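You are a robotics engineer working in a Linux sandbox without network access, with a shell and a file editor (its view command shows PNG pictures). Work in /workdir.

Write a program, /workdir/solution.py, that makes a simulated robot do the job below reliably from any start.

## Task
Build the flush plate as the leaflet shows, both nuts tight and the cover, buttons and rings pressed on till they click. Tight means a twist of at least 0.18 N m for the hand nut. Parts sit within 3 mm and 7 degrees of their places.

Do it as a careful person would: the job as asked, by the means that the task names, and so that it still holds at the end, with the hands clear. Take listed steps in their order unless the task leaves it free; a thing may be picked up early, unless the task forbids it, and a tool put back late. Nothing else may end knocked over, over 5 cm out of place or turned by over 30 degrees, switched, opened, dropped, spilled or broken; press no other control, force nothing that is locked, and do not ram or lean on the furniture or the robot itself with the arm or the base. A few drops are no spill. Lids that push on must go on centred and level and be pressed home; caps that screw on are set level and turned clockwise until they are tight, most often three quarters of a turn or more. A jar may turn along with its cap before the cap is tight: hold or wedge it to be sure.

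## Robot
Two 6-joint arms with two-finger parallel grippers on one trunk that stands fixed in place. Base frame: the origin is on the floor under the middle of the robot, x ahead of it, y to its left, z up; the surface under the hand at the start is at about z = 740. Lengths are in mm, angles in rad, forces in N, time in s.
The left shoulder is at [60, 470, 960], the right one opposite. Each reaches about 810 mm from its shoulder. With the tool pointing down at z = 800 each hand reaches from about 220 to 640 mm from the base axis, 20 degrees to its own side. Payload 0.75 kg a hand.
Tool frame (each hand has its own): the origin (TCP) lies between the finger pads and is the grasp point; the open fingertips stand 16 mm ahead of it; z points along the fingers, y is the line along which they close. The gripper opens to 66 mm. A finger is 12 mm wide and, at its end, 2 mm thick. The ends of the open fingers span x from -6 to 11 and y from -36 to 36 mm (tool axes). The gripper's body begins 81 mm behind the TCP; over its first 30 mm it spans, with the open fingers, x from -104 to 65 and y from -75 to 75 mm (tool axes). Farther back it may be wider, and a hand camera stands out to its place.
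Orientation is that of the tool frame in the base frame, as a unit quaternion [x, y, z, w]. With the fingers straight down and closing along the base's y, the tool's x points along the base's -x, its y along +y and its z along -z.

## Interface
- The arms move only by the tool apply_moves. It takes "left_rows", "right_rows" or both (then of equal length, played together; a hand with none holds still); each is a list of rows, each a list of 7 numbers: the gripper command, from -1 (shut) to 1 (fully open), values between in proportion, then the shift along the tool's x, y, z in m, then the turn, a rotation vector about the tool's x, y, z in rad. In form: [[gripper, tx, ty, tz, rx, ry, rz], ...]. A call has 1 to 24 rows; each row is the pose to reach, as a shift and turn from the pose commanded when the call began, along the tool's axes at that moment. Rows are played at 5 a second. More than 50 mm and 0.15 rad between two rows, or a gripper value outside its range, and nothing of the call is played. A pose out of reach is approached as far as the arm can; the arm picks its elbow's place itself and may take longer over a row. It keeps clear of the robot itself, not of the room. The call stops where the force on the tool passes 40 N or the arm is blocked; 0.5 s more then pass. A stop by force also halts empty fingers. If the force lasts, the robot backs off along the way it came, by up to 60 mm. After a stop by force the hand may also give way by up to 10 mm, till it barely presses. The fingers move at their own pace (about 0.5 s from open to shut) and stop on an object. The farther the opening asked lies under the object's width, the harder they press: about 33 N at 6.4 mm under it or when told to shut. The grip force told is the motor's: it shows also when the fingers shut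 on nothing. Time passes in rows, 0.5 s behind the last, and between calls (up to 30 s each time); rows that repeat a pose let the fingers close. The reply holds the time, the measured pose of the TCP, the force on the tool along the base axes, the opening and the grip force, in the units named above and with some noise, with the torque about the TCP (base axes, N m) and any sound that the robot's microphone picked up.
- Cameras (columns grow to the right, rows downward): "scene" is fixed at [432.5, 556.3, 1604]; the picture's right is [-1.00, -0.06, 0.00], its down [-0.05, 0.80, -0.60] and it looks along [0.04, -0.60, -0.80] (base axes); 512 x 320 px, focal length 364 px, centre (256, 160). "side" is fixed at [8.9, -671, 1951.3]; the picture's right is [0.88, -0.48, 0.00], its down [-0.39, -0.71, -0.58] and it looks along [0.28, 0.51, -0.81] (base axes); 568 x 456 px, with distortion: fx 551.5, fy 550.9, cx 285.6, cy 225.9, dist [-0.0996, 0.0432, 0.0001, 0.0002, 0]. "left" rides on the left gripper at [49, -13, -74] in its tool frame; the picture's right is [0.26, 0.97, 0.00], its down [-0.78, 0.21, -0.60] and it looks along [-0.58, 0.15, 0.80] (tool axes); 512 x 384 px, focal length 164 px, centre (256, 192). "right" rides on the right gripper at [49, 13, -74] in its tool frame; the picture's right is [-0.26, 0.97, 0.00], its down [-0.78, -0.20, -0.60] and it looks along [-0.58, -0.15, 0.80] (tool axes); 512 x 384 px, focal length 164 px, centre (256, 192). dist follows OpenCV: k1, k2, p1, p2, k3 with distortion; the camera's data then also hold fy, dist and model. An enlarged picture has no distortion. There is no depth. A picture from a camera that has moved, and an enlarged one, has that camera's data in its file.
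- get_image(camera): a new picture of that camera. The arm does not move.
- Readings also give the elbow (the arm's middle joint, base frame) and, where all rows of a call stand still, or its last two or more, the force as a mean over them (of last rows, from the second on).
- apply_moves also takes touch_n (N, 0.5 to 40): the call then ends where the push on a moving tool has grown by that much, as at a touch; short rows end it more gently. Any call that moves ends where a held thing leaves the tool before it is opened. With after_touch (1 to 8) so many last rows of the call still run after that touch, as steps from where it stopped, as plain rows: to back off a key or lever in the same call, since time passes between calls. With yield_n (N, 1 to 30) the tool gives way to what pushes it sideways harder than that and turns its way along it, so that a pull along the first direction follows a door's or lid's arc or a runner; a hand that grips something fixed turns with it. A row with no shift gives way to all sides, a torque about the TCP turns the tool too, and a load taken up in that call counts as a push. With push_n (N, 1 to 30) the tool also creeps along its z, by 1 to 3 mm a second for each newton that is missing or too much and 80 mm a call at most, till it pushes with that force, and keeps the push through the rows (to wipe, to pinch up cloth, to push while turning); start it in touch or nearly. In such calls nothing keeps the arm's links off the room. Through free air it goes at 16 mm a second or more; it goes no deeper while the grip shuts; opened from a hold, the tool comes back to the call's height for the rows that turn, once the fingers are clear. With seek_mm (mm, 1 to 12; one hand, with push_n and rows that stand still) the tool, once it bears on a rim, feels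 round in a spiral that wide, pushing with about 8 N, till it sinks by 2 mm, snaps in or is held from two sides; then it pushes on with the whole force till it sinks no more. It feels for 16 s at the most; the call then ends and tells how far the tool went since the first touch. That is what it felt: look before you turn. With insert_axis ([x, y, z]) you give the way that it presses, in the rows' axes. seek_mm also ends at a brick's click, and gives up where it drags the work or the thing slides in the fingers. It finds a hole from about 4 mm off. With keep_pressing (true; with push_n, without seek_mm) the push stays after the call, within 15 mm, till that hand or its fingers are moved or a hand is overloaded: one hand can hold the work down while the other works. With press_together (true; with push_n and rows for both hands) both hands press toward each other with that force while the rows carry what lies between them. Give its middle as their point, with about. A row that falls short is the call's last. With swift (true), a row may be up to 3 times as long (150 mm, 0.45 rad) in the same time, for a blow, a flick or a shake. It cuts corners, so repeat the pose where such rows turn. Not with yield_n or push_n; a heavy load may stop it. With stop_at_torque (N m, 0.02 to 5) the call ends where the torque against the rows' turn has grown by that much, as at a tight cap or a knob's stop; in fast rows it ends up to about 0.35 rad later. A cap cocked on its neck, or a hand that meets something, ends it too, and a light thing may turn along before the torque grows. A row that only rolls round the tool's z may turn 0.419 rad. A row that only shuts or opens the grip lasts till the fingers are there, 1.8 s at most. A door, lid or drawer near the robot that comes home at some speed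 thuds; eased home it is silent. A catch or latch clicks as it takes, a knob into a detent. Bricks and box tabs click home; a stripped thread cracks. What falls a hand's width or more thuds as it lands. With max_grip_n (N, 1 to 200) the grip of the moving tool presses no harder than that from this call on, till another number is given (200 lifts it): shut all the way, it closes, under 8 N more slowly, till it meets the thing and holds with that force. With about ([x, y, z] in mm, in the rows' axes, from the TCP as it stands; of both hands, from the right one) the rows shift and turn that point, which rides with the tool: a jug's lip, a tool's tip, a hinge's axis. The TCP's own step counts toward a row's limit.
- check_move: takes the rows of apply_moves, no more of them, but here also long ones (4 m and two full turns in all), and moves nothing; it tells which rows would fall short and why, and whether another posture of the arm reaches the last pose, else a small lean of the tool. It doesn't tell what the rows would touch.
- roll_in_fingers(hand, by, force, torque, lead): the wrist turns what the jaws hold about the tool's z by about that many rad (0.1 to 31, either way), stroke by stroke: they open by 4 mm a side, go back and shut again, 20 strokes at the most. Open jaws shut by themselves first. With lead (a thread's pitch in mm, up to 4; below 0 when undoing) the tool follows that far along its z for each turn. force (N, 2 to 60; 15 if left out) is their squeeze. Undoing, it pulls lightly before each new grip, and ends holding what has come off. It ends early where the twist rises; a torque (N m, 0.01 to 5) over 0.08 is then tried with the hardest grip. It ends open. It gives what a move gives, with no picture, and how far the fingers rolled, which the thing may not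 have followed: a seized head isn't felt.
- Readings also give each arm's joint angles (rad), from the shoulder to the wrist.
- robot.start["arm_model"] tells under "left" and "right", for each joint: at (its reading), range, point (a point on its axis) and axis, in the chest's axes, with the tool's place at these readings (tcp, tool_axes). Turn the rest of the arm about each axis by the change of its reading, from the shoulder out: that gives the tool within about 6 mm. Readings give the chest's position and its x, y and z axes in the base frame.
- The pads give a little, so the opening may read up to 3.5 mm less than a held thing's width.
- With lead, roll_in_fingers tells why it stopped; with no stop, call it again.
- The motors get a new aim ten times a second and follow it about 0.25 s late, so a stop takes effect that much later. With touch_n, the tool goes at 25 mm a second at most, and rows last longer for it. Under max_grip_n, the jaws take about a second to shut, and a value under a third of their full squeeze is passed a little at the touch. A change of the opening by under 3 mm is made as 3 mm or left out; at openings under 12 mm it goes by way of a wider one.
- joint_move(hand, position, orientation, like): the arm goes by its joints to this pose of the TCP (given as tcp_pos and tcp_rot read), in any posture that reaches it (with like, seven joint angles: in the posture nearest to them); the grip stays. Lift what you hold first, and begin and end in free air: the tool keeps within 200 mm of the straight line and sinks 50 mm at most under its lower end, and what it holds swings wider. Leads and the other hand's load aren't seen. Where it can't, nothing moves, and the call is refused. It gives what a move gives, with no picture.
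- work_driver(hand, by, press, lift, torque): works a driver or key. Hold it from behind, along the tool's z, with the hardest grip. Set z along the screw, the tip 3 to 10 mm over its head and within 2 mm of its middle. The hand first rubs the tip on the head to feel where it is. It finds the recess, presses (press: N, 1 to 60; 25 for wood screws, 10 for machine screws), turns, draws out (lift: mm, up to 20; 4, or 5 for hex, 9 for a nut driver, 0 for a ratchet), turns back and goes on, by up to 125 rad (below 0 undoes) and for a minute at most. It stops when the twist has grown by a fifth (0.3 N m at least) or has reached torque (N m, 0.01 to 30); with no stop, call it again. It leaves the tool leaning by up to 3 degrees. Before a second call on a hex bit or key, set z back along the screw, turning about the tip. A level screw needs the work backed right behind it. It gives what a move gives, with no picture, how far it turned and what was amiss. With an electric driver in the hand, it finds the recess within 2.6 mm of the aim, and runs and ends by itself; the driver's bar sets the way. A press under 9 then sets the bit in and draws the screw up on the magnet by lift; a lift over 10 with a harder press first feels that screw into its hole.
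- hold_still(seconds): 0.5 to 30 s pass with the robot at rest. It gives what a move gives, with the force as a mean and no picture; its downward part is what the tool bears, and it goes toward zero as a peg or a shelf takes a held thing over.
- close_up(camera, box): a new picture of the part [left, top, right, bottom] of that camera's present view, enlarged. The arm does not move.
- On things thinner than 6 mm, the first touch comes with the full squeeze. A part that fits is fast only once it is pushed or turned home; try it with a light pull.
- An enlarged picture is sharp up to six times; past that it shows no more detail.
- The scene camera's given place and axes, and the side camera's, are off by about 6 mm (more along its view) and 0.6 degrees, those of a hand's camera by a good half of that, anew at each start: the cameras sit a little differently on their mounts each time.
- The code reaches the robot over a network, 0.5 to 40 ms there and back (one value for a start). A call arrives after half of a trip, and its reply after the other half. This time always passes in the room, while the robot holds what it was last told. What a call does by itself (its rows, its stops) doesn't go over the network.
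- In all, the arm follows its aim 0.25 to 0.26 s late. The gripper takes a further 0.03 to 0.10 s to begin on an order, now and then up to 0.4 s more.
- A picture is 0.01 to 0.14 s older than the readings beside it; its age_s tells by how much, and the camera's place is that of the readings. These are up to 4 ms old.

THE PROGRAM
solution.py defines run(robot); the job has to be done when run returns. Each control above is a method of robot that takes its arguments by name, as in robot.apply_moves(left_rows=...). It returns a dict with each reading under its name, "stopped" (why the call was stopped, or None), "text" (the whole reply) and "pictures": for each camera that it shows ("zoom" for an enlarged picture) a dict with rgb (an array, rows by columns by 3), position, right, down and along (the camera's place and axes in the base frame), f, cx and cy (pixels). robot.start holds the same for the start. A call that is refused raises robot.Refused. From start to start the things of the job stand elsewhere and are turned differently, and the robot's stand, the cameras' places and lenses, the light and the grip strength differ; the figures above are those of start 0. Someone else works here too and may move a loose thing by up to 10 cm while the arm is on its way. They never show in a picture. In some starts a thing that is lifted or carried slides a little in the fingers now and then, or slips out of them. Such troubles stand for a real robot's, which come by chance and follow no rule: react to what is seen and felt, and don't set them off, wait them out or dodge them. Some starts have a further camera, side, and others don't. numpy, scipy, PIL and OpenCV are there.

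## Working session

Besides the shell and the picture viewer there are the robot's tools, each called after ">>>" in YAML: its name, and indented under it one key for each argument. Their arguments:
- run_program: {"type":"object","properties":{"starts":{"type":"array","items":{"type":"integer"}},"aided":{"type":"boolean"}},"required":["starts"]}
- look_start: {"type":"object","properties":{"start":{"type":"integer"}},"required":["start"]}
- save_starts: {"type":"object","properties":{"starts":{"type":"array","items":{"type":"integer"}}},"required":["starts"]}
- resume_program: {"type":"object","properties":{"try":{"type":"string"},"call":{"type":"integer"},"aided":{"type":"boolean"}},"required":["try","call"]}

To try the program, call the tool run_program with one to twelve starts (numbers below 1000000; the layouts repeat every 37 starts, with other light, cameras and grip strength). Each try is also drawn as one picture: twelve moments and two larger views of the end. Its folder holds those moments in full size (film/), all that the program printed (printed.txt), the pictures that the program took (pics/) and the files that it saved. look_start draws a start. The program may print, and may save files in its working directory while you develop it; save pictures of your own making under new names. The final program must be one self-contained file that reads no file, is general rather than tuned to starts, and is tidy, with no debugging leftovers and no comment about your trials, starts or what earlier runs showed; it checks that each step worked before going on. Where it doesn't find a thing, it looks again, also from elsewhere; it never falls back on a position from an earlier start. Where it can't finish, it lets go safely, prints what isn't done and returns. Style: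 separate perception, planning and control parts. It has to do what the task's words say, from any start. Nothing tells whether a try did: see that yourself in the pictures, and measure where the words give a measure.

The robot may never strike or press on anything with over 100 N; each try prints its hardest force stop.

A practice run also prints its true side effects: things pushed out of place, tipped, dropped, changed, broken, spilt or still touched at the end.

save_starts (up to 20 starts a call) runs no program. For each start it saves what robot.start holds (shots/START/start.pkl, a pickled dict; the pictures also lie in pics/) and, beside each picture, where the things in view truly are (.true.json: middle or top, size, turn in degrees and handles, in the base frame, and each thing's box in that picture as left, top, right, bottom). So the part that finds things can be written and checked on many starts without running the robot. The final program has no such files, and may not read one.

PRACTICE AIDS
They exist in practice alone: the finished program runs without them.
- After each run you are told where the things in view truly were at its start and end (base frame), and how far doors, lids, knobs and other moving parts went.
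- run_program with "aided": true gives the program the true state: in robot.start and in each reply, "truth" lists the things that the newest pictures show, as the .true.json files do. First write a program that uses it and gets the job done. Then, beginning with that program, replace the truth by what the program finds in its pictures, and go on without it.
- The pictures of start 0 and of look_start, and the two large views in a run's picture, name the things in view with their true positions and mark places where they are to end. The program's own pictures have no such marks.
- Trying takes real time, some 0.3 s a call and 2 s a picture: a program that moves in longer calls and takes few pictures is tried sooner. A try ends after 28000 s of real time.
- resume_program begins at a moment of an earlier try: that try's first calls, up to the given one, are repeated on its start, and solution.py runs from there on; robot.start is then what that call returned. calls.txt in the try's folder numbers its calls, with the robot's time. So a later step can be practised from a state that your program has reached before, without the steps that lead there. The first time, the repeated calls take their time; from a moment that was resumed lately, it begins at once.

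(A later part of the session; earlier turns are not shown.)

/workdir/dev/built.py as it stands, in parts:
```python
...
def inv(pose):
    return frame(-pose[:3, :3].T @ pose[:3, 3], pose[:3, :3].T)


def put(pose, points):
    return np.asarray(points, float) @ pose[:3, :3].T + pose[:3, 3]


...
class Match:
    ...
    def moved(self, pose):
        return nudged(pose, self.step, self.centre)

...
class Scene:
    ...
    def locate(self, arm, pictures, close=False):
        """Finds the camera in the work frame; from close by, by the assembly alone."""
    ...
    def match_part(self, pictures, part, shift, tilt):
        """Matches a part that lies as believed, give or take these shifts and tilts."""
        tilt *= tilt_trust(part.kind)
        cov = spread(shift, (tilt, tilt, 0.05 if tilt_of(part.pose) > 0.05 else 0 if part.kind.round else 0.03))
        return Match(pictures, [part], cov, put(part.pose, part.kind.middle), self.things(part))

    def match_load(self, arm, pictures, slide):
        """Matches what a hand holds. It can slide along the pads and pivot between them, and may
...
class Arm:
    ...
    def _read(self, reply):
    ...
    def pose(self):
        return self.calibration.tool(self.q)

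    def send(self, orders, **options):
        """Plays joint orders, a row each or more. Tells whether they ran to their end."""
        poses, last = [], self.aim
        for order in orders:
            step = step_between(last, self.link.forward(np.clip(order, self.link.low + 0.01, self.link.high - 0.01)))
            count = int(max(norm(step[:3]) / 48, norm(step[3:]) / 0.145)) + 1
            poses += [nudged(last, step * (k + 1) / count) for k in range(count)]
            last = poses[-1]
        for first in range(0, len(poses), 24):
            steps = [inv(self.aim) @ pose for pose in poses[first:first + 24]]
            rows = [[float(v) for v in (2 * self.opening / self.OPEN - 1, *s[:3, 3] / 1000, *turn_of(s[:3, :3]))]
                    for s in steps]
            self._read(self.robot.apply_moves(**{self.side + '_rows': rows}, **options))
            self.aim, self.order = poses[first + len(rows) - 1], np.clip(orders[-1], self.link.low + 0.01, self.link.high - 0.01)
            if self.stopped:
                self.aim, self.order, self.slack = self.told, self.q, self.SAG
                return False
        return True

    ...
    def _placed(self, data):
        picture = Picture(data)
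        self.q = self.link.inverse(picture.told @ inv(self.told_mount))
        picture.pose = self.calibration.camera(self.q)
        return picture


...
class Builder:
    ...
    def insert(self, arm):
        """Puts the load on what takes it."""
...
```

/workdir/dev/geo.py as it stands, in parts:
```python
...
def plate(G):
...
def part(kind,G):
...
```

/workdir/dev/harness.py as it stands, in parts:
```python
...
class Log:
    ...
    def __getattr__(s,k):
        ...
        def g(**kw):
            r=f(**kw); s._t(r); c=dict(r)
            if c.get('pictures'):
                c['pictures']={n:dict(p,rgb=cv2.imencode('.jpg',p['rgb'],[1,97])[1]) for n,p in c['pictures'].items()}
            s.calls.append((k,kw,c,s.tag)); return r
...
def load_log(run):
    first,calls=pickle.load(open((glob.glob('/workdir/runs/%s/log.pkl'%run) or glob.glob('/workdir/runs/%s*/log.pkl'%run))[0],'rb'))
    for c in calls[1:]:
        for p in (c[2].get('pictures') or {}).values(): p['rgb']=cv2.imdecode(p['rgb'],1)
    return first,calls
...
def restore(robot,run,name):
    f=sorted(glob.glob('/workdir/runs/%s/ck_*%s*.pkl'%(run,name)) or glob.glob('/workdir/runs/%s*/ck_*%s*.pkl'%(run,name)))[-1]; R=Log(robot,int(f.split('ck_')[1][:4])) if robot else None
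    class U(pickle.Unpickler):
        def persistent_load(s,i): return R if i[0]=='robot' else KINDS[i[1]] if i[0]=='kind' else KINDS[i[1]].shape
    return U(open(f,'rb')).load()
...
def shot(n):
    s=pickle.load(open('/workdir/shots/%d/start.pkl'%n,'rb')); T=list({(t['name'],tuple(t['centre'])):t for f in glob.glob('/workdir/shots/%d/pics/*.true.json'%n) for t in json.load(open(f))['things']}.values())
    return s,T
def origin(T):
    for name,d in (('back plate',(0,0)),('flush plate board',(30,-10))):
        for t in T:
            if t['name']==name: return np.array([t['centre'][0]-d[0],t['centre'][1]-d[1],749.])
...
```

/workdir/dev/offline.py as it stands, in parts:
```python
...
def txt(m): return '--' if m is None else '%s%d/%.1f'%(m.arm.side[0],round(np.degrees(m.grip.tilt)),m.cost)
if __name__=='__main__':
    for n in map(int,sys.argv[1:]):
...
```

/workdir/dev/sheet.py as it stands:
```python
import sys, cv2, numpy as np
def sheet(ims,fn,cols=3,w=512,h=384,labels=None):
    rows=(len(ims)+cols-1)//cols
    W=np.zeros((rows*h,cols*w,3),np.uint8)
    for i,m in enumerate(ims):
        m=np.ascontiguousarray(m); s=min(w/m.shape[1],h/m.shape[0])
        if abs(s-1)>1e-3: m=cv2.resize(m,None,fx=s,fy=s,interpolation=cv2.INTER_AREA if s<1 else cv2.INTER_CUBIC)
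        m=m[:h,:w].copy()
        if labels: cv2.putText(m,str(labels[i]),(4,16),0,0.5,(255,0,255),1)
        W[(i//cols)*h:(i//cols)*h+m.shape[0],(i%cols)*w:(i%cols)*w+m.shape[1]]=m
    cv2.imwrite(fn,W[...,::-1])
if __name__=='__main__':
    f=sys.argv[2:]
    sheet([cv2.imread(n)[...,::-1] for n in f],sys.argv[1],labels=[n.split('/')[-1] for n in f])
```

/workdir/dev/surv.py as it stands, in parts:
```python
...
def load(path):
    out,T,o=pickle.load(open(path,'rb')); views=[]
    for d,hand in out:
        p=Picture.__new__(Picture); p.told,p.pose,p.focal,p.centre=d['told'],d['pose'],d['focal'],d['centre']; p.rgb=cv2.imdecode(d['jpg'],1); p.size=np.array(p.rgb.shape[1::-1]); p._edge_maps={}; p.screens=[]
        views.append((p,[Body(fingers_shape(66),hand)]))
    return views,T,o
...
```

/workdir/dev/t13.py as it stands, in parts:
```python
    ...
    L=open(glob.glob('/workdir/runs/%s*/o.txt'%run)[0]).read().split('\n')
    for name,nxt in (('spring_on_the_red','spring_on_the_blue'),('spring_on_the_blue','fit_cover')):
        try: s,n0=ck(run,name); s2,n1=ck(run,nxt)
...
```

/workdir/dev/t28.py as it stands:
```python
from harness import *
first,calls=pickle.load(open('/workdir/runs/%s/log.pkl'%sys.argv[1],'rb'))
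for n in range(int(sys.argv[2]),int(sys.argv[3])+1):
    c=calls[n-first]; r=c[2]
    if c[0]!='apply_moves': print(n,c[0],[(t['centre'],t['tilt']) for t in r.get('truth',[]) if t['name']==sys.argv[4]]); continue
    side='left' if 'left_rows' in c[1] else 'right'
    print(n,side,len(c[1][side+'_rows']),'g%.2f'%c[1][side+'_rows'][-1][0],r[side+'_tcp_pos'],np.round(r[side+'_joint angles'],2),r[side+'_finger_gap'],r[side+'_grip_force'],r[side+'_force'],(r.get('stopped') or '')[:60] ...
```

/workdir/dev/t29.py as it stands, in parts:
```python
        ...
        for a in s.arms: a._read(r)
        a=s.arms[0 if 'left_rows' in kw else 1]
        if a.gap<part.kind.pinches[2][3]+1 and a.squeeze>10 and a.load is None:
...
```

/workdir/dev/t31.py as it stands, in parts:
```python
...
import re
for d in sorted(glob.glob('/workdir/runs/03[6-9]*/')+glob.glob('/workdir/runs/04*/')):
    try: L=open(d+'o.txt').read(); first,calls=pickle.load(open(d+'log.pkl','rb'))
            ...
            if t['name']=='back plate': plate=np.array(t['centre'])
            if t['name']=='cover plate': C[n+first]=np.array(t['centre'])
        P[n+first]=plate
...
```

```bash
cd /workdir/dev; cat > t32.py <<'EOF'
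"""cover error with and without locating while it is held"""
from harness import *
from multiprocessing import Pool
def one(d):
    run=d.split('/')[-2]
    try: first,calls=load_log(run); f=sorted(glob.glob(d+'ck_*fit_cover*.pkl'))[-1]
    except Exception: return None
    res=[]
    for mode in (1,0):
        try: s=restore(None,run,'fit_cover')
        except Exception as e: return None
        n=int(f.split('ck_')[1][:4])+1; part=s.scene.parts[7]; plate=None
        if part.pose is None: return None
        for c in calls[:n-first]:
            for t in c[2].get('truth') or []:
                if t['name']=='back plate': plate=np.array(t['centre'])
        k=0
        while k<3:
            name,kw,r,_=calls[n-first]
            if name=='apply_moves':
                for a in s.arms: a._read(r)
                a=s.arms[0 if 'left_rows' in kw else 1]
                if a.gap<47 and a.squeeze>10 and a.load is None and part.pose is not None: a.load,a.hold,part.pose=part,inv(a.pose)@part.pose,None
                n+=1; continue
            a=s.arms[0 if kw['camera']=='left' else 1]; pics=[]; T={}
            while calls[n-first][0]!='apply_moves':
                pics.append(a._placed(list(calls[n-first][2]['pictures'].values())[0])); T.update({t['name']:t for t in calls[n-first][2].get('truth',[])}); n+=1
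            if 'back plate' in T: plate=np.array(T['back plate']['centre'])
            if mode or not a.load: s.scene.locate(a,pics)
            if a.load:
                mm=s.scene.match_load(a,pics[1:2],1.5); a.hold=inv(a.pose)@mm.moved(a.pose@a.hold); P=a.pose@a.hold; k+=1
            elif part.pose is not None: part.pose=s.scene.match_part(pics[1:],part,(3,3,.7),.002).moved(part.pose)
        if 'cover plate' in T: res.append(np.round(put(P,Z*18.5)-(np.array(T['cover plate']['centre'])-np.r_[plate[:2],749]),1))
    return run,res
if __name__=='__main__':
    for r in Pool(2).imap(one,sorted(glob.glob('/workdir/runs/03[7-9]*/')+glob.glob('/workdir/runs/04*/'))):
        if r: print(r[0],*r[1],flush=True)
EOF
nproc; OMP_NUM_THREADS=1 PYTHONPATH=$PYTHONPATH:. timeout 560 python t32.py
```

```text
2
037_start13 [ 0.9 -2.6 -2.7] [ 3.4 -1.6  0.5]
037_start14 [-1.6 -0.1  0.6] [-0.5 -0.7  1.1]
037_start16 [-0.7  0.1  0.4] [-0.1 -0.2  0.4]
038_start1 [-0.8  0.2  0.6] [ 1.1 -0.2 -0.8]
038_start12 [ 1.8  0.9 -1. ] [-0.4  1.5  0.5]
038_start15 [-1.7 -2.2  2. ] [2.3 1.2 1. ]
038_start19 [-0.3 -0.2  0.6] [ 1.2 -0.3  0.4]
038_start20 [-0.  -0.3  0.1] [ 0.4 -0.4 -0.1]
038_start23 [-0.5  0.9 -0.2] [-0.4 -0.2  0.3]
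038_start4 [ 0.4 -0.7  0.4] [ 4.  -1.1  0.4]
038_start7 [-0.4  0.4  0.5] [ 0.1 -0.2  0.3]
039_start10 [-2.  -2.5  2.8] [ 1.9 -1.3  0.7]
039_start15 [-0.7  0.   0.2] [-0.7 -0.3  3.2]
039_start2 [-0.1  0.3  0.6] [ 1.3 -1.4 -0.5]
039_start3 [ 0.1  0.3 -0. ] [ 0.5 -0.1 -0.2]
039_start4 [-1.7 -0.8  0.3] [ 3.9 -0.1  0.2]
039_start6 [ 0.3  0.3 -1. ] [ 0.2 -0.1  0.3]
039_start9 [-0.6 -0.9  0.4] [ 0.2 -1.1  0.1]
040_start0 [-0.8  0.   0.8] [ 0.1 -0.5  0.1]
040_start1 [ 0.7  1.3 -0.7] [ 1.6 -0.4 -1. ]
040_start11 [ 0.1 -0.4 -0.1] [ 0.1 -0.8 -0.6]
040_start17 [0.7 0.4 0.5] [1.  0.5 0.6]
040_start18 [-0.5  0.3 -0. ] [-0.  -0.8  0.5]
040_start21 [-0.2  0.3  0. ] [ 0.5 -0.7 -0.2]
040_start22 [-1.1  0.   0. ] [-1.  -1.4 -0.4]
040_start3 [-0.9 -0.5 -0.1] [ 0.8 -0.9 -0.5]
041_start39 [-139.   151.8   79. ] [-133.1  161.8   84.8]
041_start42 [0.8 0.1 0.2] [ 2.2 -1.5 -0.6]
041_start44 [ 0.1 -0.4 -0.1] [-0.3 -0.5 -0.4]
041_start45 [ 0.3 -0.3  0.2] [ 3.9 -1.7  0.8]
041_start46 [0.1 0.  0.8] [ 0.8 -0.5  1.3]
041_start47 [-0.4 -0.  -0.4] [-0.4 -0.7 -0.3]
041_start51 [-2.3 -3.1 -2.4] [ 0.1 -1.5  1.1]
```

```bash
cd /workdir; sed -n '1,/FIT blue push/p' runs/041_start43/o.txt | grep -v "    up \|  low \|stroke\|locate" | cut -c1-190 | head -120
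```

```text
[0] FIT cross brace cpu 1 05:28:11 clock 0.0
[0] SURVEY 0
    search COVER  8.3s 0.46 [  25 -231   -4] t0 | 0.33 [  28 -232   -7] t3
    search BRACE  1.5s 0.79 [136 241  10] t0 | 0.32 [147 242   4] t2
    search LARGE_RING  2.5s 0.62 [-140  128    0] t0
    search SMALL_RING  2.6s 0.46 [-146 -322    0] t0 | 0.22 [ 53 256   1] t0
    search LARGE_BUTTON  1.9s 0.60 [-128 -102    0] t0
    search SMALL_BUTTON  2.0s 0.67 [-152 -210    0] t0 | 0.24 [ 43 257   0] t0 | 0.22 [  1 239   0] t0
    search NUT  2.0s 0.72 [ 45 255   0] t0 | 0.65 [  4 241   0] t0
    search NUT  2.0s 0.65 [  4 241   0] t0
    search SPRING  1.9s 0.71 [-105  268   -1] t0 | 0.69 [-87  63   0] t0
    search SPRING  1.9s 0.69 [-87  63   0] t0
    search RED_ROD  1.1s 0.88 [-159   34    0] t0
    search BLUE_ROD  1.1s 0.91 [-120   20    0] t0
[49] TAKE cross brace left tilt 15 w 26 cost 1.1 from [135.58 240.52   9.92] to [ 0.  0. 10.]
[53]   part cross brace [-0.4   1.15 -2.43  0.6   0.54  2.25] share 0.68 n 454 [135.18 241.67   7.49]
     truth cross brace [135. 240.  15.] yaw -90.0 tilt 0 [10. 20.]
[62]   held [-1.36  0.11 -0.23 -5.   -5.52 20.1 ] share 0.72 n 261 at [133.21 240.78  28.32] axis [10.62 -2.79] gap 25.0
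   DROP cross brace [-28.65  85.85 112.3 ]
Trying again: the left arm did not get through: dropped.
[65] SURVEY 0
    search BRACE  3.7s 0.33 [-6 86 17] t2 | 0.33 [-11  85  21] t0 | 0.32 [-9 87 18] t3
    search BRACE  2.0s 0.33 [-6 86 17] t2 | 0.33 [-11  85  21] t0 | 0.32 [-9 87 18] t3
    search BRACE toppled 0.2s 
[114] CLOSER [-60.65  37.92  20.  ] 101
    search BRACE  0.6s 0.21 [-47  67  29] t1 | 0.14 [-49  40   3] t0 | 0.06 [-69  75   3] t0
    search BRACE toppled 0.0s 
[124] CLOSER [-5.87 85.51 22.46] 101
    search BRACE  0.6s 0.42 [-12  85  24] t1 | 0.35 [-8 88 20] t2
    search BRACE toppled 0.0s 
[133] SURVEY 0.5
    search BRACE  3.7s 0.32 [-13  84  23] t1 | 0.29 [-13  84  24] t0 | 0.28 [-10  90  23] t6
    search BRACE  2.0s 0.32 [-13  84  23] t1 | 0.29 [-13  84  24] t0 | 0.28 [-10  90  23] t6
    search BRACE toppled 0.1s 
[182] CLOSER [-60.65  37.92  20.  ] 101
    search BRACE  0.6s 0.21 [-46  42  11] t2 | 0.15 [-37  77  28] t0 | 0.13 [-49  40   3] t0
    search BRACE toppled 0.0s 
[192] CLOSER [-12.52  84.45  28.2 ] 101
    search BRACE  0.7s 0.44 [-12  85  23] t0 | 0.27 [-13  84  22] t2
    search BRACE toppled 0.0s 
[201] TAKE cross brace left tilt 15 w 32 cost 1.1 from [-11.84  84.83  23.45] to [ 0.  0. 10.]
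   LOSE cross brace
[204]   part cross brace [-0.56 -1.75  0.4   0.12 -0.15 -3.17] share 0.41 n 494 None
Trying again: the cross brace is not where it was expected.
[204] SURVEY 0
    search BRACE  3.8s 0.33 [-9 87 18] t2 | 0.33 [-11  85  20] t0 | 0.32 [-6 86 17] t2
    search BRACE  2.1s 0.33 [-9 87 18] t2 | 0.33 [-11  85  20] t0 | 0.32 [-6 86 17] t2
    search BRACE toppled 0.2s 
[253] CLOSER [-11.84  84.83  20.  ] 101
    search BRACE  0.6s 0.46 [-11  85  21] t1 | 0.28 [-7 84  7] t0
    search BRACE toppled 0.0s 
[263] TAKE cross brace left tilt 15 w 32 cost 1.0 from [-11.35  84.79  21.1 ] to [ 0.  0. 10.]
   LOSE cross brace
[266]   part cross brace [-0.78 -1.56  2.37 -0.37 -0.09 -0.93] share 0.40 n 504 None
Trying again: the cross brace is not where it was expected.
[266] SURVEY 0
    search BRACE  3.9s 0.34 [-11  85  21] t0 | 0.33 [-6 85 17] t1 | 0.31 [-9 86 18] t3
    search BRACE  1.9s 0.34 [-11  85  21] t0 | 0.33 [-6 85 17] t1 | 0.31 [-9 86 18] t3
    search BRACE toppled 0.2s 
[315] CLOSER [-11.35  84.79  20.  ] 101
    search BRACE  0.6s 0.45 [-11  85  20] t0 | 0.29 [-9 87 18] t2
    search BRACE toppled 0.0s 
[325] TAKE cross brace left tilt 15 w 32 cost 1.0 from [-11.22  84.85  20.42] to [ 0.  0. 10.]
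[328]   part cross brace [-0.96 -2.01  2.89 -0.1  -0.41 -3.01] share 0.43 n 476 [-12.19  82.85  23.3 ]
     truth cross brace [-12.  85.  31.] yaw -90.0 tilt 20 [ 8. 55.]
[338]   held [-1.71 -0.36  1.07  3.29 -7.62  3.79] share 0.45 n 353 at [-13.13  81.76  46.7 ] axis [ 0.18 -4.92] gap 32.4
[341]   held [ -0.41  -0.13  -0.19   0.12 -19.73   7.33] share 0.46 n 362 at [-0.97 -2.59 64.65] axis [ 3.63 20.48] gap 32.4
[346]   held [ 0.12  0.09  0.19  0.86 10.65 -5.82] share 0.45 n 361 at [ 4.36 -1.73 44.26] axis [-9.08 -5.45] gap 32.4
        rub 1.5 h -2.6 Fz 3.9
        rub 2.2 h -3.0 Fz 3.8
        rub 3.0 h -3.9 Fz 2.2
[365]   held [   2.12    1.09   -5.52    4.31 -326.03   21.8 ] share 0.58 n 288 at [-0.24  1.06 28.8 ] axis [  4.81 319.26] gap 31.6
[374]   held [  0.4   -0.24  -0.73   9.88  66.3  -14.68] share 0.74 n 429 at [ 8.46 -7.11 71.73] axis [-44.88  -7.77] gap 31.6
Trying again: the left arm cannot reach its goal.
[378]   held [-0.01 -0.03 -0.05  4.12  1.55 -1.01] share 0.74 n 432 at [ 67.93 175.32  44.  ] axis [16.06  4.71] gap 31.6
[390]   part cross brace [-0.56  0.3  -0.73 -0.27  1.36  4.4 ] share 0.83 n 494 [ 72.05 176.37  -0.73]
     truth cross brace [ 72. 176.   5.] yaw 0.0 tilt 0 [ 0. 10.]
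[390] TAKE cross brace left tilt 15 w 32 cost 2.4 from [ 72.05 176.37  -0.73] to [ 0.  0. 10.]
[393]   part cross brace [-0.17  0.08  0.25 -0.34 -0.23  0.63] share 0.75 n 461 [ 71.88 176.45  -0.48]
     truth cross brace [ 72. 176.   5.] yaw 0.0 tilt 0 [ 0. 10.]
[402]   held [-0.57  0.17 -0.34  2.13 -0.62  3.  ] share 0.77 n 345 at [ 69.02 175.97  17.03] axis [10.32  7.16] gap 31.2
[405]   held [ 0.04 -0.01 -0.01  0.54 -0.11  0.1 ] share 0.77 n 350 at [-1.14  4.76 53.57] axis [ 9.13 -5.39] gap 31.2
[410]   held [ 0.01 -0.    0.    2.67  0.19 -0.29] share 0.76 n 351 at [ 1.09 -0.6  37.7 ] axis [ 6.72 -3.22] gap 31.2
[419]   held [ 0.03  0.05  0.22 -1.58 -6.06  0.93] share 0.78 n 316 at [0.36 0.23 7.76] axis [-3.93  4.65] gap 31.2
[423]   part cross brace [-0.09  0.07 -0.09  6.77 10.02  0.96] share 0.78 n 498 [0.21 0.32 7.67]
     truth cross brace [ 0.  1. 13.] yaw -90.0 tilt 0 [ 8. 18.]
[423] FIT far hand nut cpu 94 05:35:35 clock None
[423] TAKE far hand nut left tilt 25 w 27.2 cost 0.6 from [ 45.45 255.38  -0.12] to [42. -0. 26.]
[426]   part far hand nut [-0.08 -0.64  0.58  0.13 -0.01 -0.  ] share 0.81 n 416 [ 45.37 254.74   0.46]
     truth far hand nut [ 45. 255.   8.] yaw -91.0 tilt 0 [ 0. 17.]
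[436]   held [-0.43  0.18 -0.56 -4.84 -1.01  2.23] share 0.79 n 361 at [ 45.85 253.54  21.97] axis [-2.08  7.88] gap 26.9
[439]   held [ 0.02 -0.01 -0.01 -0.78  1.09  0.35] share 0.73 n 361 at [34.32  1.38 50.82] axis [ 18.06 -18.37] gap 26.9
[445]   held [-0.01  0.01  0.01 -0.88 -1.8   0.4 ] share 0.77 n 360 at [42.96  1.06 33.78] axis [ 6.12 -6.25] gap 26.9
[453]   held [-0.02 -0.01 -0.04 -0.23 -0.85  0.1 ] share 0.80 n 358 at [42.   -0.17 24.12] axis [ 0.74 -1.89] gap 26.9
[457]   part far hand nut [-0.3  -0.46  0.52  2.39  0.28  0.  ] share 0.86 n 409 [41.7  -0.44 24.52]
     truth far hand nut [42.  0. 32.] yaw -121.0 tilt 0 [24. 41.]
[457] TIGHTEN far hand nut
[475]   part far hand nut [ 0.33  0.5  -1.01 -0.14 -0.18 -0.  ] share 0.87 n 393 [42.03  0.06 23.52]
     truth far hand nut [41.  1. 32.] yaw 6.0 tilt 0 [23. 40.]
[483]   part far hand nut [ 0.05 -0.26 -0.68 -0.06 -0.42 -0.  ] share 0.85 n 392 [42.08 -0.19 22.83]
     truth far hand nut [41.  1. 31.] yaw 132.0 tilt 0 [23. 40.]
[491]   part far hand nut [ 0.04  0.21 -0.75 -0.05 -0.31 -0.  ] share 0.83 n 390 [42.13  0.01 22.09]
     truth far hand nut [41.  1. 30.] yaw -101.0 tilt 0 [22. 39.]
[499]   part far hand nut [-0.01 -0.27 -0.71 -0.16 -0.26 -0.  ] share 0.80 n 390 [42.12 -0.26 21.38]
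     truth far hand nut [42.  1. 30.] yaw 29.0 tilt 0 [21. 38.]
[507]   part far hand nut [-0.02  0.03 -0.57  0.06 -0.18 -0.  ] share 0.82 n 393 [42.11 -0.23 20.81]
     truth far hand nut [42.  2. 29.] yaw 156.0 tilt 0 [21. 38.]
[515]   part far hand nut [-0.06  0.18 -0.55 -0.14  0.21  0.  ] share 0.85 n 390 [42.04 -0.05 20.26]
     truth far hand nut [41.  2. 29.] yaw -76.0 tilt 0 [20. 37.]
[523]   part far hand nut [ 0.2   0.19 -0.6  -0.11  0.06  0.  ] share 0.80 n 390 [42.25  0.14 19.66]
     truth far hand nut [42.  2. 28.] yaw 51.0 tilt 0 [19. 36.]
[531]   part far hand nut [-0.07 -0.27 -0.72 -0.   -0.36 -0.  ] share 0.79 n 390 [42.18 -0.13 18.94]
     truth far hand nut [42.  2. 27.] yaw 179.0 tilt 0 [19. 36.]
[539]   part far hand nut [-0.1   0.26 -0.73 -0.19  0.13  0.  ] share 0.80 n 390 [42.08  0.13 18.21]
     truth far hand nut [42.  3. 27.] yaw -54.0 tilt 0 [18. 35.]
   STOP stopped in row 5 (left hand): the torque grew by the amount asked; the commanded pose is now the measured one F [-4.8  5.7 -0.1] T [-0.35 -0.13 -0.34]
[545]   part far hand nut [-0.16 -0.32 -0.1  -0.02 -0.33 -0.  ] share 0.84 n 364 [41.93 -0.19 18.11]
     truth far hand nut [42.  3. 26.] yaw -148.0 tilt 0 [18. 35.]
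   STOP stopped in row 5 (left hand): the torque grew by the amount asked; the commanded pose is now the measured one F [-8.4  9.6  2.5] T [-0.18 -0.09  0.02]
Trying again: the fingers came off the nut.
```

```bash
cd /workdir; awk '/^\[539\]/,/FIT blue push/' runs/041_start43/o.txt | grep -v "locate" | cut -c1-190 | head -150
```

```text
[539]   part far hand nut [-0.1   0.26 -0.73 -0.19  0.13  0.  ] share 0.80 n 390 [42.08  0.13 18.21]
     truth far hand nut [42.  3. 27.] yaw -54.0 tilt 0 [18. 35.]
[541]     stroke 1.35 False gap 26.9 Tz 0.13 Fz 12.9 back -9.6
   STOP stopped in row 5 (left hand): the torque grew by the amount asked; the commanded pose is now the measured one F [-4.8  5.7 -0.1] T [-0.35 -0.13 -0.34]
[543]     stroke 0.41 True gap 26.1 Tz -0.34 Fz -0.1 back 1.0
[545]   part far hand nut [-0.16 -0.32 -0.1  -0.02 -0.33 -0.  ] share 0.84 n 364 [41.93 -0.19 18.11]
     truth far hand nut [42.  3. 26.] yaw -148.0 tilt 0 [18. 35.]
   STOP stopped in row 5 (left hand): the torque grew by the amount asked; the commanded pose is now the measured one F [-8.4  9.6  2.5] T [-0.18 -0.09  0.02]
Trying again: the fingers came off the nut.
[547] TIGHTEN far hand nut
[552]     up 1 h 2.4 [-0.19 -0.99  0.   -9.36 -3.87 -0.89]
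[555]     low 3 h -5.1 [  1.48  -2.92   0.   -18.76 -13.89  -6.19] Fz 2.5
   STOP stopped in row 2 (left hand): the torque grew by the amount asked; the commanded pose is now the measured one F [-10.4  12.5   0.4] T [-0.23 -0.08 -0.29]
[557]     stroke 0.00 True gap 26.5 Tz -0.29 Fz 0.4 back 1.0
[559]   part far hand nut [ 0.09 -0.15  0.17  0.18  0.1   0.  ] share 0.86 n 357 [42.01 -0.34 18.29]
     truth far hand nut [41.  4. 26.] yaw -149.0 tilt 0 [18. 35.]
   STOP stopped in row 2 (left hand): the torque grew by the amount asked; the commanded pose is now the measured one F [-8.6 12.9  0. ] T [-0.13 -0.11 -0.18]
[561]     stroke 0.00 True gap 26.5 Tz -0.18 Fz 0.0 back 1.8
[563]   part far hand nut [-0.04 -0.14 -0.02  0.24  0.04  0.  ] share 0.87 n 358 [41.98 -0.48 18.26]
     truth far hand nut [41.  4. 26.] yaw -151.0 tilt 0 [18. 35.]
[564] FIT near hand nut cpu 105 05:38:41 clock 686.5
[564] TAKE near hand nut left tilt 10 w 27.2 cost 0.1 from [  4.29 241.34  -0.16] to [-42.   0.  26.]
[567]   part near hand nut [-0.71 -0.77 -0.01  0.03  0.62 -0.  ] share 0.84 n 422 [  3.57 240.57  -0.17]
     truth near hand nut [  4. 244.   8.] yaw 4.0 tilt 0 [ 0. 17.]
[570]     up 2 h 6.0 [ 0.85  0.39  0.    7.79 -0.78 -0.34]
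[573]     low 3 h 1.3 [-0.97  1.67  0.    5.2  -3.64  2.3 ] Fz 2.5
[577]   held [ 0.09  0.17 -0.28 -4.41  8.68  1.  ] share 0.79 n 404 at [  4.9  236.58  29.55] axis [-12.35  24.04] gap 26.1
[580]   held [ 0.03 -0.01 -0.09  1.3  -2.32 -0.24] share 0.81 n 404 at [-45.02  -3.41  61.16] axis [-5.07  7.27] gap 26.1
[582]     up 1 h 7.9 [  1.18  -1.44  -0.   -11.09  -5.32   1.57]
[585]   held [-0.    0.    0.    1.11 -0.42 -0.2 ] share 0.82 n 405 at [-41.31   0.3   41.54] axis [-1.62  0.21] gap 26.1
[587]     up 2 h 2.7 [-0.6   0.06  0.   -9.75 -9.03 -2.03]
[590]     low 3 h 1.3 [ 0.37  1.41  0.   -2.26 -2.6   0.04] Fz 6.0
[593]   held [-0.02 -0.    0.02  1.32 -1.71 -0.24] share 0.80 n 405 at [-42.1   -0.8   24.57] axis [ 3.21 -2.48] gap 26.1
[597]   part near hand nut [-0.19 -0.94  0.63  3.42  4.92 -0.  ] share 0.81 n 422 [-42.23  -0.91  24.63]
     truth near hand nut [-42.   4.  32.] yaw -10.0 tilt 0 [24. 41.]
[597] TIGHTEN near hand nut
[602]     up 1 h 0.9 [-0.48  0.06  0.    3.42 -0.44 -4.73]
[604]     low 2 h -0.7 [ 2.02 -1.16  0.   -9.81 -5.49  1.4 ] Fz 2.0
   HEARD 'thud'
[608]     stroke 3.24 False gap 26.5 Tz 0.11 Fz -0.4 back 1.3
[610]   part near hand nut [ 0.06  0.07 -1.66 -0.02 -0.56 -0.  ] share 0.79 n 418 [-42.17  -0.85  22.97]
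     truth near hand nut [-42.   4.  32.] yaw 165.0 tilt 0 [23. 40.]
[614]     stroke 3.24 False gap 26.1 Tz 0.09 Fz 0.8 back 2.1
[616]   part near hand nut [ 0.07  0.1  -0.61 -0.11 -0.57 -0.  ] share 0.86 n 419 [-42.1   -0.75  22.36]
     truth near hand nut [-42.   4.  31.] yaw -22.0 tilt 0 [23. 40.]
[620]     stroke 3.24 False gap 26.1 Tz 0.03 Fz -3.4 back 1.5
[622]   part near hand nut [ 0.07 -0.28 -0.44  0.07 -0.59 -0.  ] share 0.85 n 419 [-42.02  -1.03  21.91]
     truth near hand nut [-41.   3.  31.] yaw 156.0 tilt 0 [22. 39.]
[626]     stroke 3.24 False gap 26.1 Tz 0.05 Fz -0.3 back 0.6
[628]   part near hand nut [-0.   -0.09 -0.3  -0.04 -0.44 -0.  ] share 0.89 n 418 [-42.02  -1.12  21.61]
     truth near hand nut [-41.   2.  30.] yaw -26.0 tilt 0 [22. 39.]
[632]     stroke 3.24 False gap 26.5 Tz 0.04 Fz -0.6 back 2.1
[634]   part near hand nut [-0.02 -0.01 -0.43  0.01 -0.38 -0.  ] share 0.83 n 419 [-42.04  -1.13  21.18]
     truth near hand nut [-40.   1.  30.] yaw 151.0 tilt 0 [21. 38.]
[638]     stroke 3.24 False gap 26.5 Tz 0.1 Fz 0.5 back 0.7
[640]   part near hand nut [ 0.02  0.05 -0.59  0.   -0.42 -0.  ] share 0.85 n 419 [-42.01  -1.08  20.59]
     truth near hand nut [-39.   1.  29.] yaw -33.0 tilt 0 [21. 38.]
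[644]     stroke 3.24 False gap 26.9 Tz 0.03 Fz -1.2 back 3.8
[646]   part near hand nut [-0.05  0.15 -0.54  0.03 -0.41 -0.  ] share 0.85 n 419 [-42.06  -0.93  20.05]
     truth near hand nut [-39.   1.  29.] yaw 142.0 tilt 0 [20. 37.]
[650]     stroke 3.24 False gap 26.5 Tz 0.04 Fz 0.1 back -0.3
[652]   part near hand nut [ 0.16 -0.21 -0.47  0.09 -0.38 -0.  ] share 0.86 n 419 [-41.9   -1.13  19.58]
     truth near hand nut [-38.  -1.  28.] yaw -46.0 tilt 0 [20. 37.]
[656]     stroke 3.24 False gap 26.1 Tz 0.06 Fz 0.3 back 5.5
[658]   part near hand nut [-0.12  0.2  -0.56 -0.02 -0.31 -0.  ] share 0.81 n 419 [-42.02  -0.93  19.02]
     truth near hand nut [-38.  -1.  28.] yaw 128.0 tilt 0 [19. 36.]
[662]     stroke 3.24 False gap 26.1 Tz 0.07 Fz -1.1 back -0.1
[664]   part near hand nut [ 0.02 -0.34 -0.37  0.15 -0.36 -0.  ] share 0.84 n 418 [-41.99  -1.28  18.64]
     truth near hand nut [-37.  -2.  27.] yaw -53.0 tilt 0 [19. 36.]
[668]     stroke 3.24 False gap 26.1 Tz 0.03 Fz -0.2 back -0.1
[670]   part near hand nut [ 0.04  0.17 -0.53  0.06 -0.31 -0.  ] share 0.83 n 419 [-41.95  -1.11  18.12]
     truth near hand nut [-36.  -3.  27.] yaw 124.0 tilt 0 [18. 35.]
[674]     stroke 3.11 False gap 26.1 Tz 0.5 Fz -1.2 back 0.3
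[676]   part near hand nut [-0.13  0.19 -0.4  -0.05 -0.2  -0.  ] share 0.88 n 419 [-42.09  -0.91  17.72]
     truth near hand nut [-36.  -2.  26.] yaw -46.0 tilt 0 [18. 35.]
   STOP stopped in row 4 (left hand): the torque grew by the amount asked; the commanded pose is now the measured one F [-4.2  5.7  0.3] T [-0.16 -0.07 -0.23]
[678]     stroke 0.00 True gap 26.1 Tz -0.23 Fz 0.3 back 2.9
[680]   part near hand nut [ 0.04 -0.52  0.04  0.12 -0.22 -0.  ] share 0.87 n 419 [-42.05  -1.43  17.76]
     truth near hand nut [-36.  -4.  26.] yaw -48.0 tilt 0 [18. 35.]
   STOP stopped in row 4 (left hand): the torque grew by the amount asked; the commanded pose is now the measured one F [-8.2 10.1 -0.6] T [-0.13 -0.12 -0.19]
[682]     stroke 0.14 True gap 26.1 Tz -0.19 Fz -0.6 back 2.7
[684]   part near hand nut [-0.07  0.52  0.13  0.06 -0.2  -0.  ] share 0.86 n 418 [-42.11  -0.91  17.89]
     truth near hand nut [-36.  -3.  26.] yaw -49.0 tilt 0 [18. 35.]
[685] FIT red push rod cpu 116 05:41:00 clock 902.5
[685] TAKE red push rod left tilt 10 w 12 cost 0.2 from [-159.03   34.11    0.37] to [-0. 42. 10.]
   LOSE red push rod
[688]   part red push rod [ 4.32 -3.12  0.13 -0.02 -0.01 -0.  ] share 0.11 n 190 None
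Trying again: the red push rod is not where it was expected.
[688] SURVEY 0
    search RED_ROD  1.3s 0.18 [-12  47   7] t0
    search RED_ROD  1.2s 0.18 [-12  47   7] t0
    search RED_ROD toppled 3.5s 0.00 [ 2 30 14] t90 | 0.00 [-6 52 14] t90 | 0.00 [ 6 52 14] t90
[737] CLOSER [-159.03   34.11   20.  ] 41
    search RED_ROD  0.0s 
    search RED_ROD toppled 0.0s 
[747] CLOSER [-12.05  46.57  24.5 ] 41
    search RED_ROD  0.4s 0.24 [-6 46  0] t0 | 0.20 [-11  46   8] t0 | 0.15 [-13  52  20] t0
    search RED_ROD toppled 0.6s 0.20 [14 37 12] t67 | 0.11 [ 0 34 12] t62 | 0.09 [-1 37 18] t62
[756] SURVEY 0.5
    search RED_ROD  1.5s 0.09 [ 0 37  7] t0 | 0.06 [-18  42   7] t0
    search RED_ROD  1.3s 0.09 [ 0 37  7] t0 | 0.06 [-18  42   7] t0
    search RED_ROD toppled 3.7s 0.00 [12 39 14] t90 | 0.00 [10 30 14] t90 | 0.00 [-4 55 14] t90
[805] CLOSER [-159.03   34.11   20.  ] 41
    search RED_ROD  0.0s 
    search RED_ROD toppled 0.0s 
[815] SURVEY -0.5
    search RED_ROD  1.2s 0.16 [-11  50   7] t0
    search RED_ROD  1.1s 0.16 [-11  50   7] t0
    search RED_ROD toppled 2.8s 0.00 [10 30 14] t90 | 0.00 [-6 52 14] t90 | 0.00 [ 0 30 14] t90
[864] CLOSER [-159.03   34.11   20.  ] 41
    search RED_ROD  0.0s 
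    search RED_ROD toppled 0.0s 
[874] CLOSER [-10.52  50.04  24.34] 41
    search RED_ROD  0.3s 0.23 [-6 46 -1] t0 | 0.20 [-11  46   8] t0 | 0.11 [-15  54  26] t0
    search RED_ROD toppled 0.5s 0.20 [15 40 11] t64 | 0.13 [ 0 34 12] t63 | 0.10 [-2 37 20] t63
Not done (going on): the red push rod is nowhere to be seen
[883] FIT blue push rod cpu 155 05:43:31 clock None
```

```bash
cd /workdir/dev; cat > t33.py <<'EOF'
from harness import *
first,calls=pickle.load(open('/workdir/runs/%s/log.pkl'%sys.argv[1],'rb')); o=origin(calls[0][2]['truth']); last={}
for n,c in enumerate(calls):
    for t in c[2].get('truth') or []:
        if t['name'] in sys.argv[2:]:
            v=(tuple(np.array(t['centre'])-o),t['tilt'])
            if last.get(t['name'])!=v: print(n+first,t['name'],np.array(v[0]),v[1])
            last[t['name']]=v
EOF
PYTHONPATH=$PYTHONPATH:. python t33.py 041_start43 "red push rod" "flush plate board" | head -50; PYTHONPATH=$PYTHONPATH:. python t28.py 041_start43 600 610 "red push rod" | cut -c1-220; cat /workdir/runs/041_start43/printed.txt | tail -5
python - <<'EOF'
import sys; sys.path.insert(0,'/workdir/dev')
from harness import *
for n in range(24):
    try: s,T=shot(n)
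    except Exception as e: continue
    o=origin(T); print(n,[(t['name'][:9],(np.array(t['centre'])-o)[:2].astype(int).tolist()) for t in T if (t['centre'][0]-o[0]<-148 or not -328<t['centre'][1]-o[1]<308) and any(k in t['name'] for k in('rod','spring','nut','ring','button'))])
EOF
```

```text
0 red push rod [-159.   34.   17.] 0
0 flush plate board [ 30. -10.   0.] 0
480 red push rod [-159.   35.   17.] 0
480 flush plate board [30. -9.  0.] 0
504 flush plate board [30. -8.  0.] 0
510 red push rod [-159.   36.   17.] 0
532 flush plate board [30. -7.  0.] 0
534 red push rod [-159.   37.   17.] 0
536 red push rod [-159.   36.   17.] 0
540 red push rod [-159.   37.   17.] 0
556 flush plate board [30. -6.  0.] 0
605 red push rod [  18.  -57. -743.] 90
605 flush plate board [29. -6.  0.] 0
611 flush plate board [30. -7.  0.] 0
623 flush plate board [31. -8.  0.] 0
629 flush plate board [32. -8.  0.] 0
635 flush plate board [32. -9.  0.] 0
641 flush plate board [33. -9.  0.] 0
647 flush plate board [ 34. -11.   0.] 0
659 flush plate board [ 35. -12.   0.] 0
671 flush plate board [ 36. -12.   0.] 0
677 flush plate board [ 36. -13.   0.] 0
600 close_up [([313.0, 52.0, 766.0], 0)]
601 left 3 g0.28 [434.5, 18.3, 812.1] [ 0.88  1.04  0.    0.7  -0.02  1.4   1.64] 42.1 0.1 [2.6, -4.0, 2.2]  None [([313.0, 52.0, 766.0], 0)]
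602 left 2 g0.28 [434.2, 21.3, 806.3] [ 0.88  1.04  0.    0.72 -0.02  1.39  1.63] 42.1 0.0 [2.0, -2.5, 1.9]  None [([313.0, 52.0, 766.0], 0)]
603 left 2 g0.28 [433.3, 24.2, 799.0] [ 0.88  1.04  0.    0.73 -0.02  1.38  1.62] 42.1 0.1 [-2.8, 3.2, 2.7]  None [([313.0, 52.0, 766.0], 0)]
604 left 2 g0.28 [431.6, 22.6, 793.8] [ 0.88  1.06  0.    0.72 -0.02  1.38  1.62] 42.1 0.1 [-9.9, 12.3, 2.0]  None [([313.0, 52.0, 766.0], 0)]
605 left 24 g-1.00 [428.4, 16.6, 793.1] [ 0.9   1.05  0.    0.74 -0.03  1.35 -1.44] 26.5 33.3 [8.8, -11.9, 0.8]  thud [([490.0, -42.0, 6.0], 90)]
606 left 3 g-1.00 [428.2, 16.8, 793.1] [ 0.9   1.05  0.    0.74 -0.03  1.35 -1.58] 26.5 32.8 [10.8, -12.5, -0.4]  None [([490.0, -42.0, 6.0], 90)]
607 left 24 g0.28 [435.5, 19.1, 794.6] [ 0.88  1.06  0.    0.72 -0.02  1.35  1.37] 42.5 0.1 [7.8, -8.9, -3.6]  None [([490.0, -42.0, 6.0], 90)]
608 left 3 g0.28 [434.9, 19.8, 794.6] [ 0.88  1.05  0.    0.74 -0.02  1.34  1.64] 42.5 0.0 [14.2, -17.1, -4.3]  None [([490.0, -42.0, 6.0], 90)]
609 get_image [([490.0, -42.0, 6.0], 90)]
610 close_up [([490.0, -42.0, 6.0], 90)]
  File "/workdir/dev/built.py", line 72, in put
    return np.asarray(points, float) @ pose[:3, :3].T + pose[:3, 3]
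                                       ~~~~^^^^^^^^
TypeError: 'NoneType' object is not subscriptable
Not done (going on): the red push rod is nowhere to be seen;  calls 1068 MB 417
0 [('red push ', [-140, 317]), ('blue push', [-159, 76])]Traceback (most recent call last):
  File "<stdin>", line 6, in <module>
TypeError: 'NoneType' object is not subscriptable
```

```bash
cd /workdir/dev; python - <<'EOF'
import sys; sys.path.insert(0,'/workdir/dev')
from harness import *
for n in range(24):
    try: s,T=shot(n)
    except Exception as e: continue
    o=origin(T)
    if o is None:
        c=[t for t in T if 'leaflet' in t['name']]
        if not c: print(n,'?'); continue
        o=np.array(c[0]['centre'])-(161.5,-70,0); o[2]=749
    print(n,int(o[0]),[(t['name'][:12],(np.array(t['centre'])-o).astype(int).tolist()) for t in T if (t['centre'][0]-o[0]<-152 or not -332<t['centre'][1]-o[1]<312) and any(k in t['name'] for k in('rod','spring','nut','trim','flush button'))])
EOF
```

```text
0 472 [('red push rod', [-140, 317, 17]), ('blue push ro', [-159, 76, 17])]
1 472 [('return sprin', [-156, 67, 7])]
2 422 []
3 422 [('return sprin', [-132, 319, 7])]
4 522 [('return sprin', [-157, 190, 7]), ('hand nut', [-154, 239, 8])]
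5 472 [('blue push ro', [-153, 159, 17]), ('small flush ', [-145, -383, 3])]
6 472 [('red push rod', [-159, 34, 17])]
7 572 [('blue push ro', [-109, 313, 17])]
8 422 [('hand nut', [-147, 328, 3])]
9 472 []
10 472 []
11 422 [('return sprin', [58, 312, 7])]
12 522 [('small flush ', [-154, 105, 12])]
13 522 [('hand nut', [12, 312, 8])]
14 572 [('blue push ro', [-2, 317, 17]), ('return sprin', [-154, 221, 7])]
15 472 [('red push rod', [-158, -116, 17])]
16 522 []
17 472 [('blue push ro', [-62, 314, 17])]
18 472 []
19 422 [('red push rod', [-153, 139, 17]), ('blue push ro', [-57, 315, 17]), ('hand nut', [-153, 185, 8])]
20 522 [('small flush ', [-151, -398, 3])]
21 422 [('red push rod', [-158, 5, 17])]
22 522 [('hand nut', [-156, 93, 8])]
23 422 [('return sprin', [-159, 65, 7]), ('hand nut', [-138, 329, 4])]
```

```bash
cd /workdir; grep -v "locate\|    up \|  low \|stroke" runs/041_start46/o.txt | awk '/FIT far hand/,/FIT red push/' | grep -v "part far hand\|truth far hand" | cut -c1-170 | head -70; grep -n "HEARD" runs/041_start46/o.txt; grep "Trying\|Not done" runs/041_start45/o.txt; grep "FIT\|SURVEY\|CLOSER\|TAKE" runs/041_start45/o.txt | cut -c1-120
```

```text
[86] FIT far hand nut cpu 36 05:30:52 clock None
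[86] TAKE far hand nut right tilt 20 w 27.2 cost 0.4 from [-124.02  -58.97    0.53] to [42. -0. 26.]
[102]   held [-0.67 -0.06 -0.47 -1.15 -0.14  0.4 ] share 0.89 n 336 at [-124.    -59.55   28.33] axis [-0.36 -0.41] gap 26.3
   DROP far hand nut [-123.72  -61.24   81.88]
Trying again: the right arm did not get through: dropped.
[105] SURVEY 0
    search NUT  2.8s 0.66 [-124  -61    1] t0
    search NUT  2.0s 0.66 [-124  -61    1] t0
[154] CLOSER [-84.24 -38.32  20.  ] 48.6
    search NUT  0.3s 0.15 [-51 -47   8] t0 | 0.15 [-51 -30   8] t0
    search NUT toppled 1.5s 0.34 [-117  -62    3] t38 | 0.33 [-114  -65    2] t53 | 0.25 [-68 -62  22] t73
[164] CLOSER [-124.21  -61.36    9.17] 48.6
    search NUT  0.2s 0.77 [-124  -61    0] t0
    search NUT toppled 1.4s 0.78 [-124  -61    0] t0 | 0.78 [-124  -62    0] t1 | 0.78 [-124  -62    0] t1
[173] TAKE far hand nut right tilt 20 w 27.2 cost 0.4 from [-124.19  -61.48    0.2 ] to [42. -0. 26.]
[187]   held [-0.46 -0.09 -0.51  1.09 -0.17 -0.34] share 0.82 n 346 at [-125.59  -61.32   29.01] axis [1.33 2.39] gap 26.8
   DROP far hand nut [-47.14 -23.08  81.76]
Trying again: the right arm did not get through: dropped.
[190] SURVEY 0
    search NUT  2.5s 0.67 [-47 -62   3] t0
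    search NUT  2.1s 0.67 [-47 -62   3] t0
[239] CLOSER [ -9.38 -10.22  20.  ] 48.6
    search NUT  0.6s 0.13 [-36 -33   8] t0 | 0.13 [-38  15  32] t0 | 0.12 [ 18 -41  25] t0
    search NUT toppled 2.1s 0.15 [-30 -34  23] t102 | 0.15 [-34 -34  12] t24 | 0.14 [  7 -40  30] t53
[249] CLOSER [-46.55 -62.27  11.55] 48.6
    search NUT  0.2s 0.74 [-46 -62   3] t0
    search NUT toppled 1.8s 0.74 [-47 -62   3] t1 | 0.69 [-46 -62   3] t1 | 0.67 [-46 -62  25] t179
[258] TAKE far hand nut left tilt 30 w 27.2 cost 1.5 from [ 42.21 238.16   0.44] to [42.  0. 26.]
[273]   held [-1.06  0.13 -1.06 14.28 -4.6  -8.08] share 0.86 n 375 at [ 41.65 236.72  27.8 ] axis [17.21 17.35] gap 26.3
[276]   held [ 0.04  0.    0.04  0.08 -2.28 -0.06] share 0.71 n 376 at [39.4  -1.98 62.47] axis [ 9.73 -7.46] gap 26.3
[281]   held [-0.01 -0.   -0.03 -0.03 -2.01  0.  ] share 0.70 n 375 at [43.1  -1.49 38.99] axis [2.79 3.06] gap 26.3
[286]   held [-0.05  0.01  0.08 -0.04 -6.11  0.02] share 0.85 n 375 at [41.97 -0.02 24.24] axis [ 0.91 -3.26] gap 26.3
[290] TIGHTEN far hand nut
   STOP stopped in row 11 (right hand): the torque grew by the amount asked; the commanded pose is now the measured one F [6.6 8.6 2.7] T [-0.38  0.13 -0.4 ]
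   STOP stopped in row 4 (right hand): the torque grew by the amount asked; the commanded pose is now the measured one F [-8.  -5.1 -2.2] T [ 0.07 -0.37 -0.28]
[383] FIT near hand nut cpu 82 05:36:23 clock 542.5
   LOSE near hand nut
Trying again: no hand can take the near hand nut as it seems to lie.
[383] SURVEY 0
    search NUT  2.9s 0.68 [-48 -62   3] t0
    search NUT  2.2s 0.68 [-48 -62   3] t0
[432] CLOSER [-46.55 -62.23  20.  ] 48.6
    search NUT  0.3s 0.69 [-47 -62   3] t0
    search NUT toppled 1.9s 0.69 [-47 -62   3] t1 | 0.69 [-47 -62   3] t1 | 0.68 [-47 -62   3] t0
   LOSE near hand nut
Trying again: no hand can take the near hand nut as it seems to lie.
[442] SURVEY 0
    search NUT  2.6s 0.43 [-49 -63   7] t0
    search NUT  2.1s 0.43 [-49 -63   7] t0
[491] CLOSER [-47.41 -61.9   20.  ] 48.6
    search NUT  0.3s 0.70 [-47 -62   3] t0
    search NUT toppled 2.2s 0.71 [-47 -62   3] t1 | 0.69 [-47 -62   3] t1 | 0.69 [-47 -62   3] t0
   LOSE near hand nut
Trying again: no hand can take the near hand nut as it seems to lie.
[501] SURVEY 0
    search NUT  2.7s 0.42 [-49 -63   7] t0
    search NUT  2.1s 0.42 [-49 -63   7] t0
[550] CLOSER [-47.39 -61.86  20.  ] 48.6
    search NUT  0.2s 0.68 [-47 -62   3] t0
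    search NUT toppled 1.8s 0.70 [-47 -62   2] t1 | 0.69 [-47 -62   3] t1 | 0.68 [-47 -62   3] t1
   LOSE near hand nut
Trying again: no hand can take the near hand nut as it seems to lie.
[560] SURVEY 0
    search NUT  2.7s 0.43 [-49 -63   7] t0
    search NUT  1.9s 0.43 [-49 -63   7] t0
[609] CLOSER [-47.35 -61.91  20.  ] 48.6
    search NUT  0.3s 0.70 [-47 -62   3] t0
    search NUT toppled 2.0s 0.70 [-47 -62   2] t0 | 0.69 [-47 -62   3] t1 | 0.63 [-47 -62  25] t179
   LOSE near hand nut
Trying again: no hand can take the near hand nut as it seems to lie.
475:   HEARD 'snap'
497:   HEARD 'snap'
538:   HEARD 'thud'
579:   HEARD 'snap'
601:   HEARD 'snap'
623:   HEARD 'snap'
[0] FIT cross brace cpu 1 05:28:00 clock 0.0
[0] SURVEY 0
[49] CLOSER [-167.35  179.84    5.07] 48.6
[59] CLOSER [-162.61  207.2     5.05] 48.6
[68] CLOSER [-161.79  262.56    5.27] 48.6
[77] CLOSER [-161.79  289.88    5.42] 48.6
[86] TAKE cross brace left tilt 10 w 26 cost 0.7 from [135.64 240.63   9.56] to [-0.  0. 10.]
[121] FIT far hand nut cpu 90 05:32:59 clock None
[121] TAKE far hand nut left tilt 5 w 27.2 cost 0.0 from [-105.02   19.12    0.47] to [42.  0. 26.]
[218] FIT near hand nut cpu 100 05:35:42 clock 378.9
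[218] SURVEY 0
[267] CLOSER [-161.91  207.7     4.99] 48.6
[277] CLOSER [-161.71  262.48    5.2 ] 48.6
[286] CLOSER [  88.58 -452.46    3.74] 48.6
[296] CLOSER [-146.36  333.29   -0.49] 48.6
[306] TAKE near hand nut left tilt 15 w 27.2 cost 0.3 from [-146.96  322.01   -1.57] to [-42.   0.  26.]
[437] FIT red push rod cpu 177 05:40:59 clock 739.5
[437] TAKE red push rod left tilt 25 w 12 cost 1.2 from [ 69.98 114.9   -0.28] to [-0. 42. 10.]
[477] FIT blue push rod cpu 181 05:41:25 clock None
[477] TAKE blue push rod left tilt 0 w 12 cost 0.0 from [ 60.93 277.86  -0.45] to [  0. -42.  10.]
[508] FIT spring on the red rod cpu 185 05:41:49 clock None
[508] TAKE spring on the red rod left tilt 0 w 18 cost 0.0 from [-91.99 197.24   0.11] to [ 0. 42. 20.]
[545] FIT spring on the blue rod cpu 189 05:42:18 clock None
[545] TAKE spring on the blue rod left tilt 0 w 18 cost 0.0 from [-134.96  134.3    -0.11] to [  0. -42.  20.]
[588] CLOSER [ 0.  0. 25.] 65
[597] FIT cover plate cpu 195 05:42:59 clock None
[597] TAKE cover plate right tilt 25 w 36 cost 2.9 from [  24.21 -234.05    0.42] to [ 0.  0. 12.]
[656] FIT large flush button cpu 200 05:43:40 clock None
[656] TAKE large flush button left tilt 0 w 46 cost 0.0 from [-113.96 -112.92    0.29] to [ 0. 42. 35.]
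[700] FIT small flush button cpu 204 05:44:06 clock None
[700] TAKE small flush button left tilt 25 w 34 cost 0.5 from [-130.47 -234.53   -0.1 ] to [  0. -42.  35.]
[767] FIT large trim ring cpu 210 05:44:49 clock None
[767] TAKE large trim ring left tilt 0 w 59.2 cost 0.9 from [ 30.58 209.47  -0.2 ] to [ 0. 42. 44.]
[816] FIT small trim ring cpu 217 05:45:23 clock None
[816] TAKE small trim ring right tilt 25 w 47.3 cost 1.7 from [-119.53 -320.66   -0.45] to [  0. -42.  44.]
```

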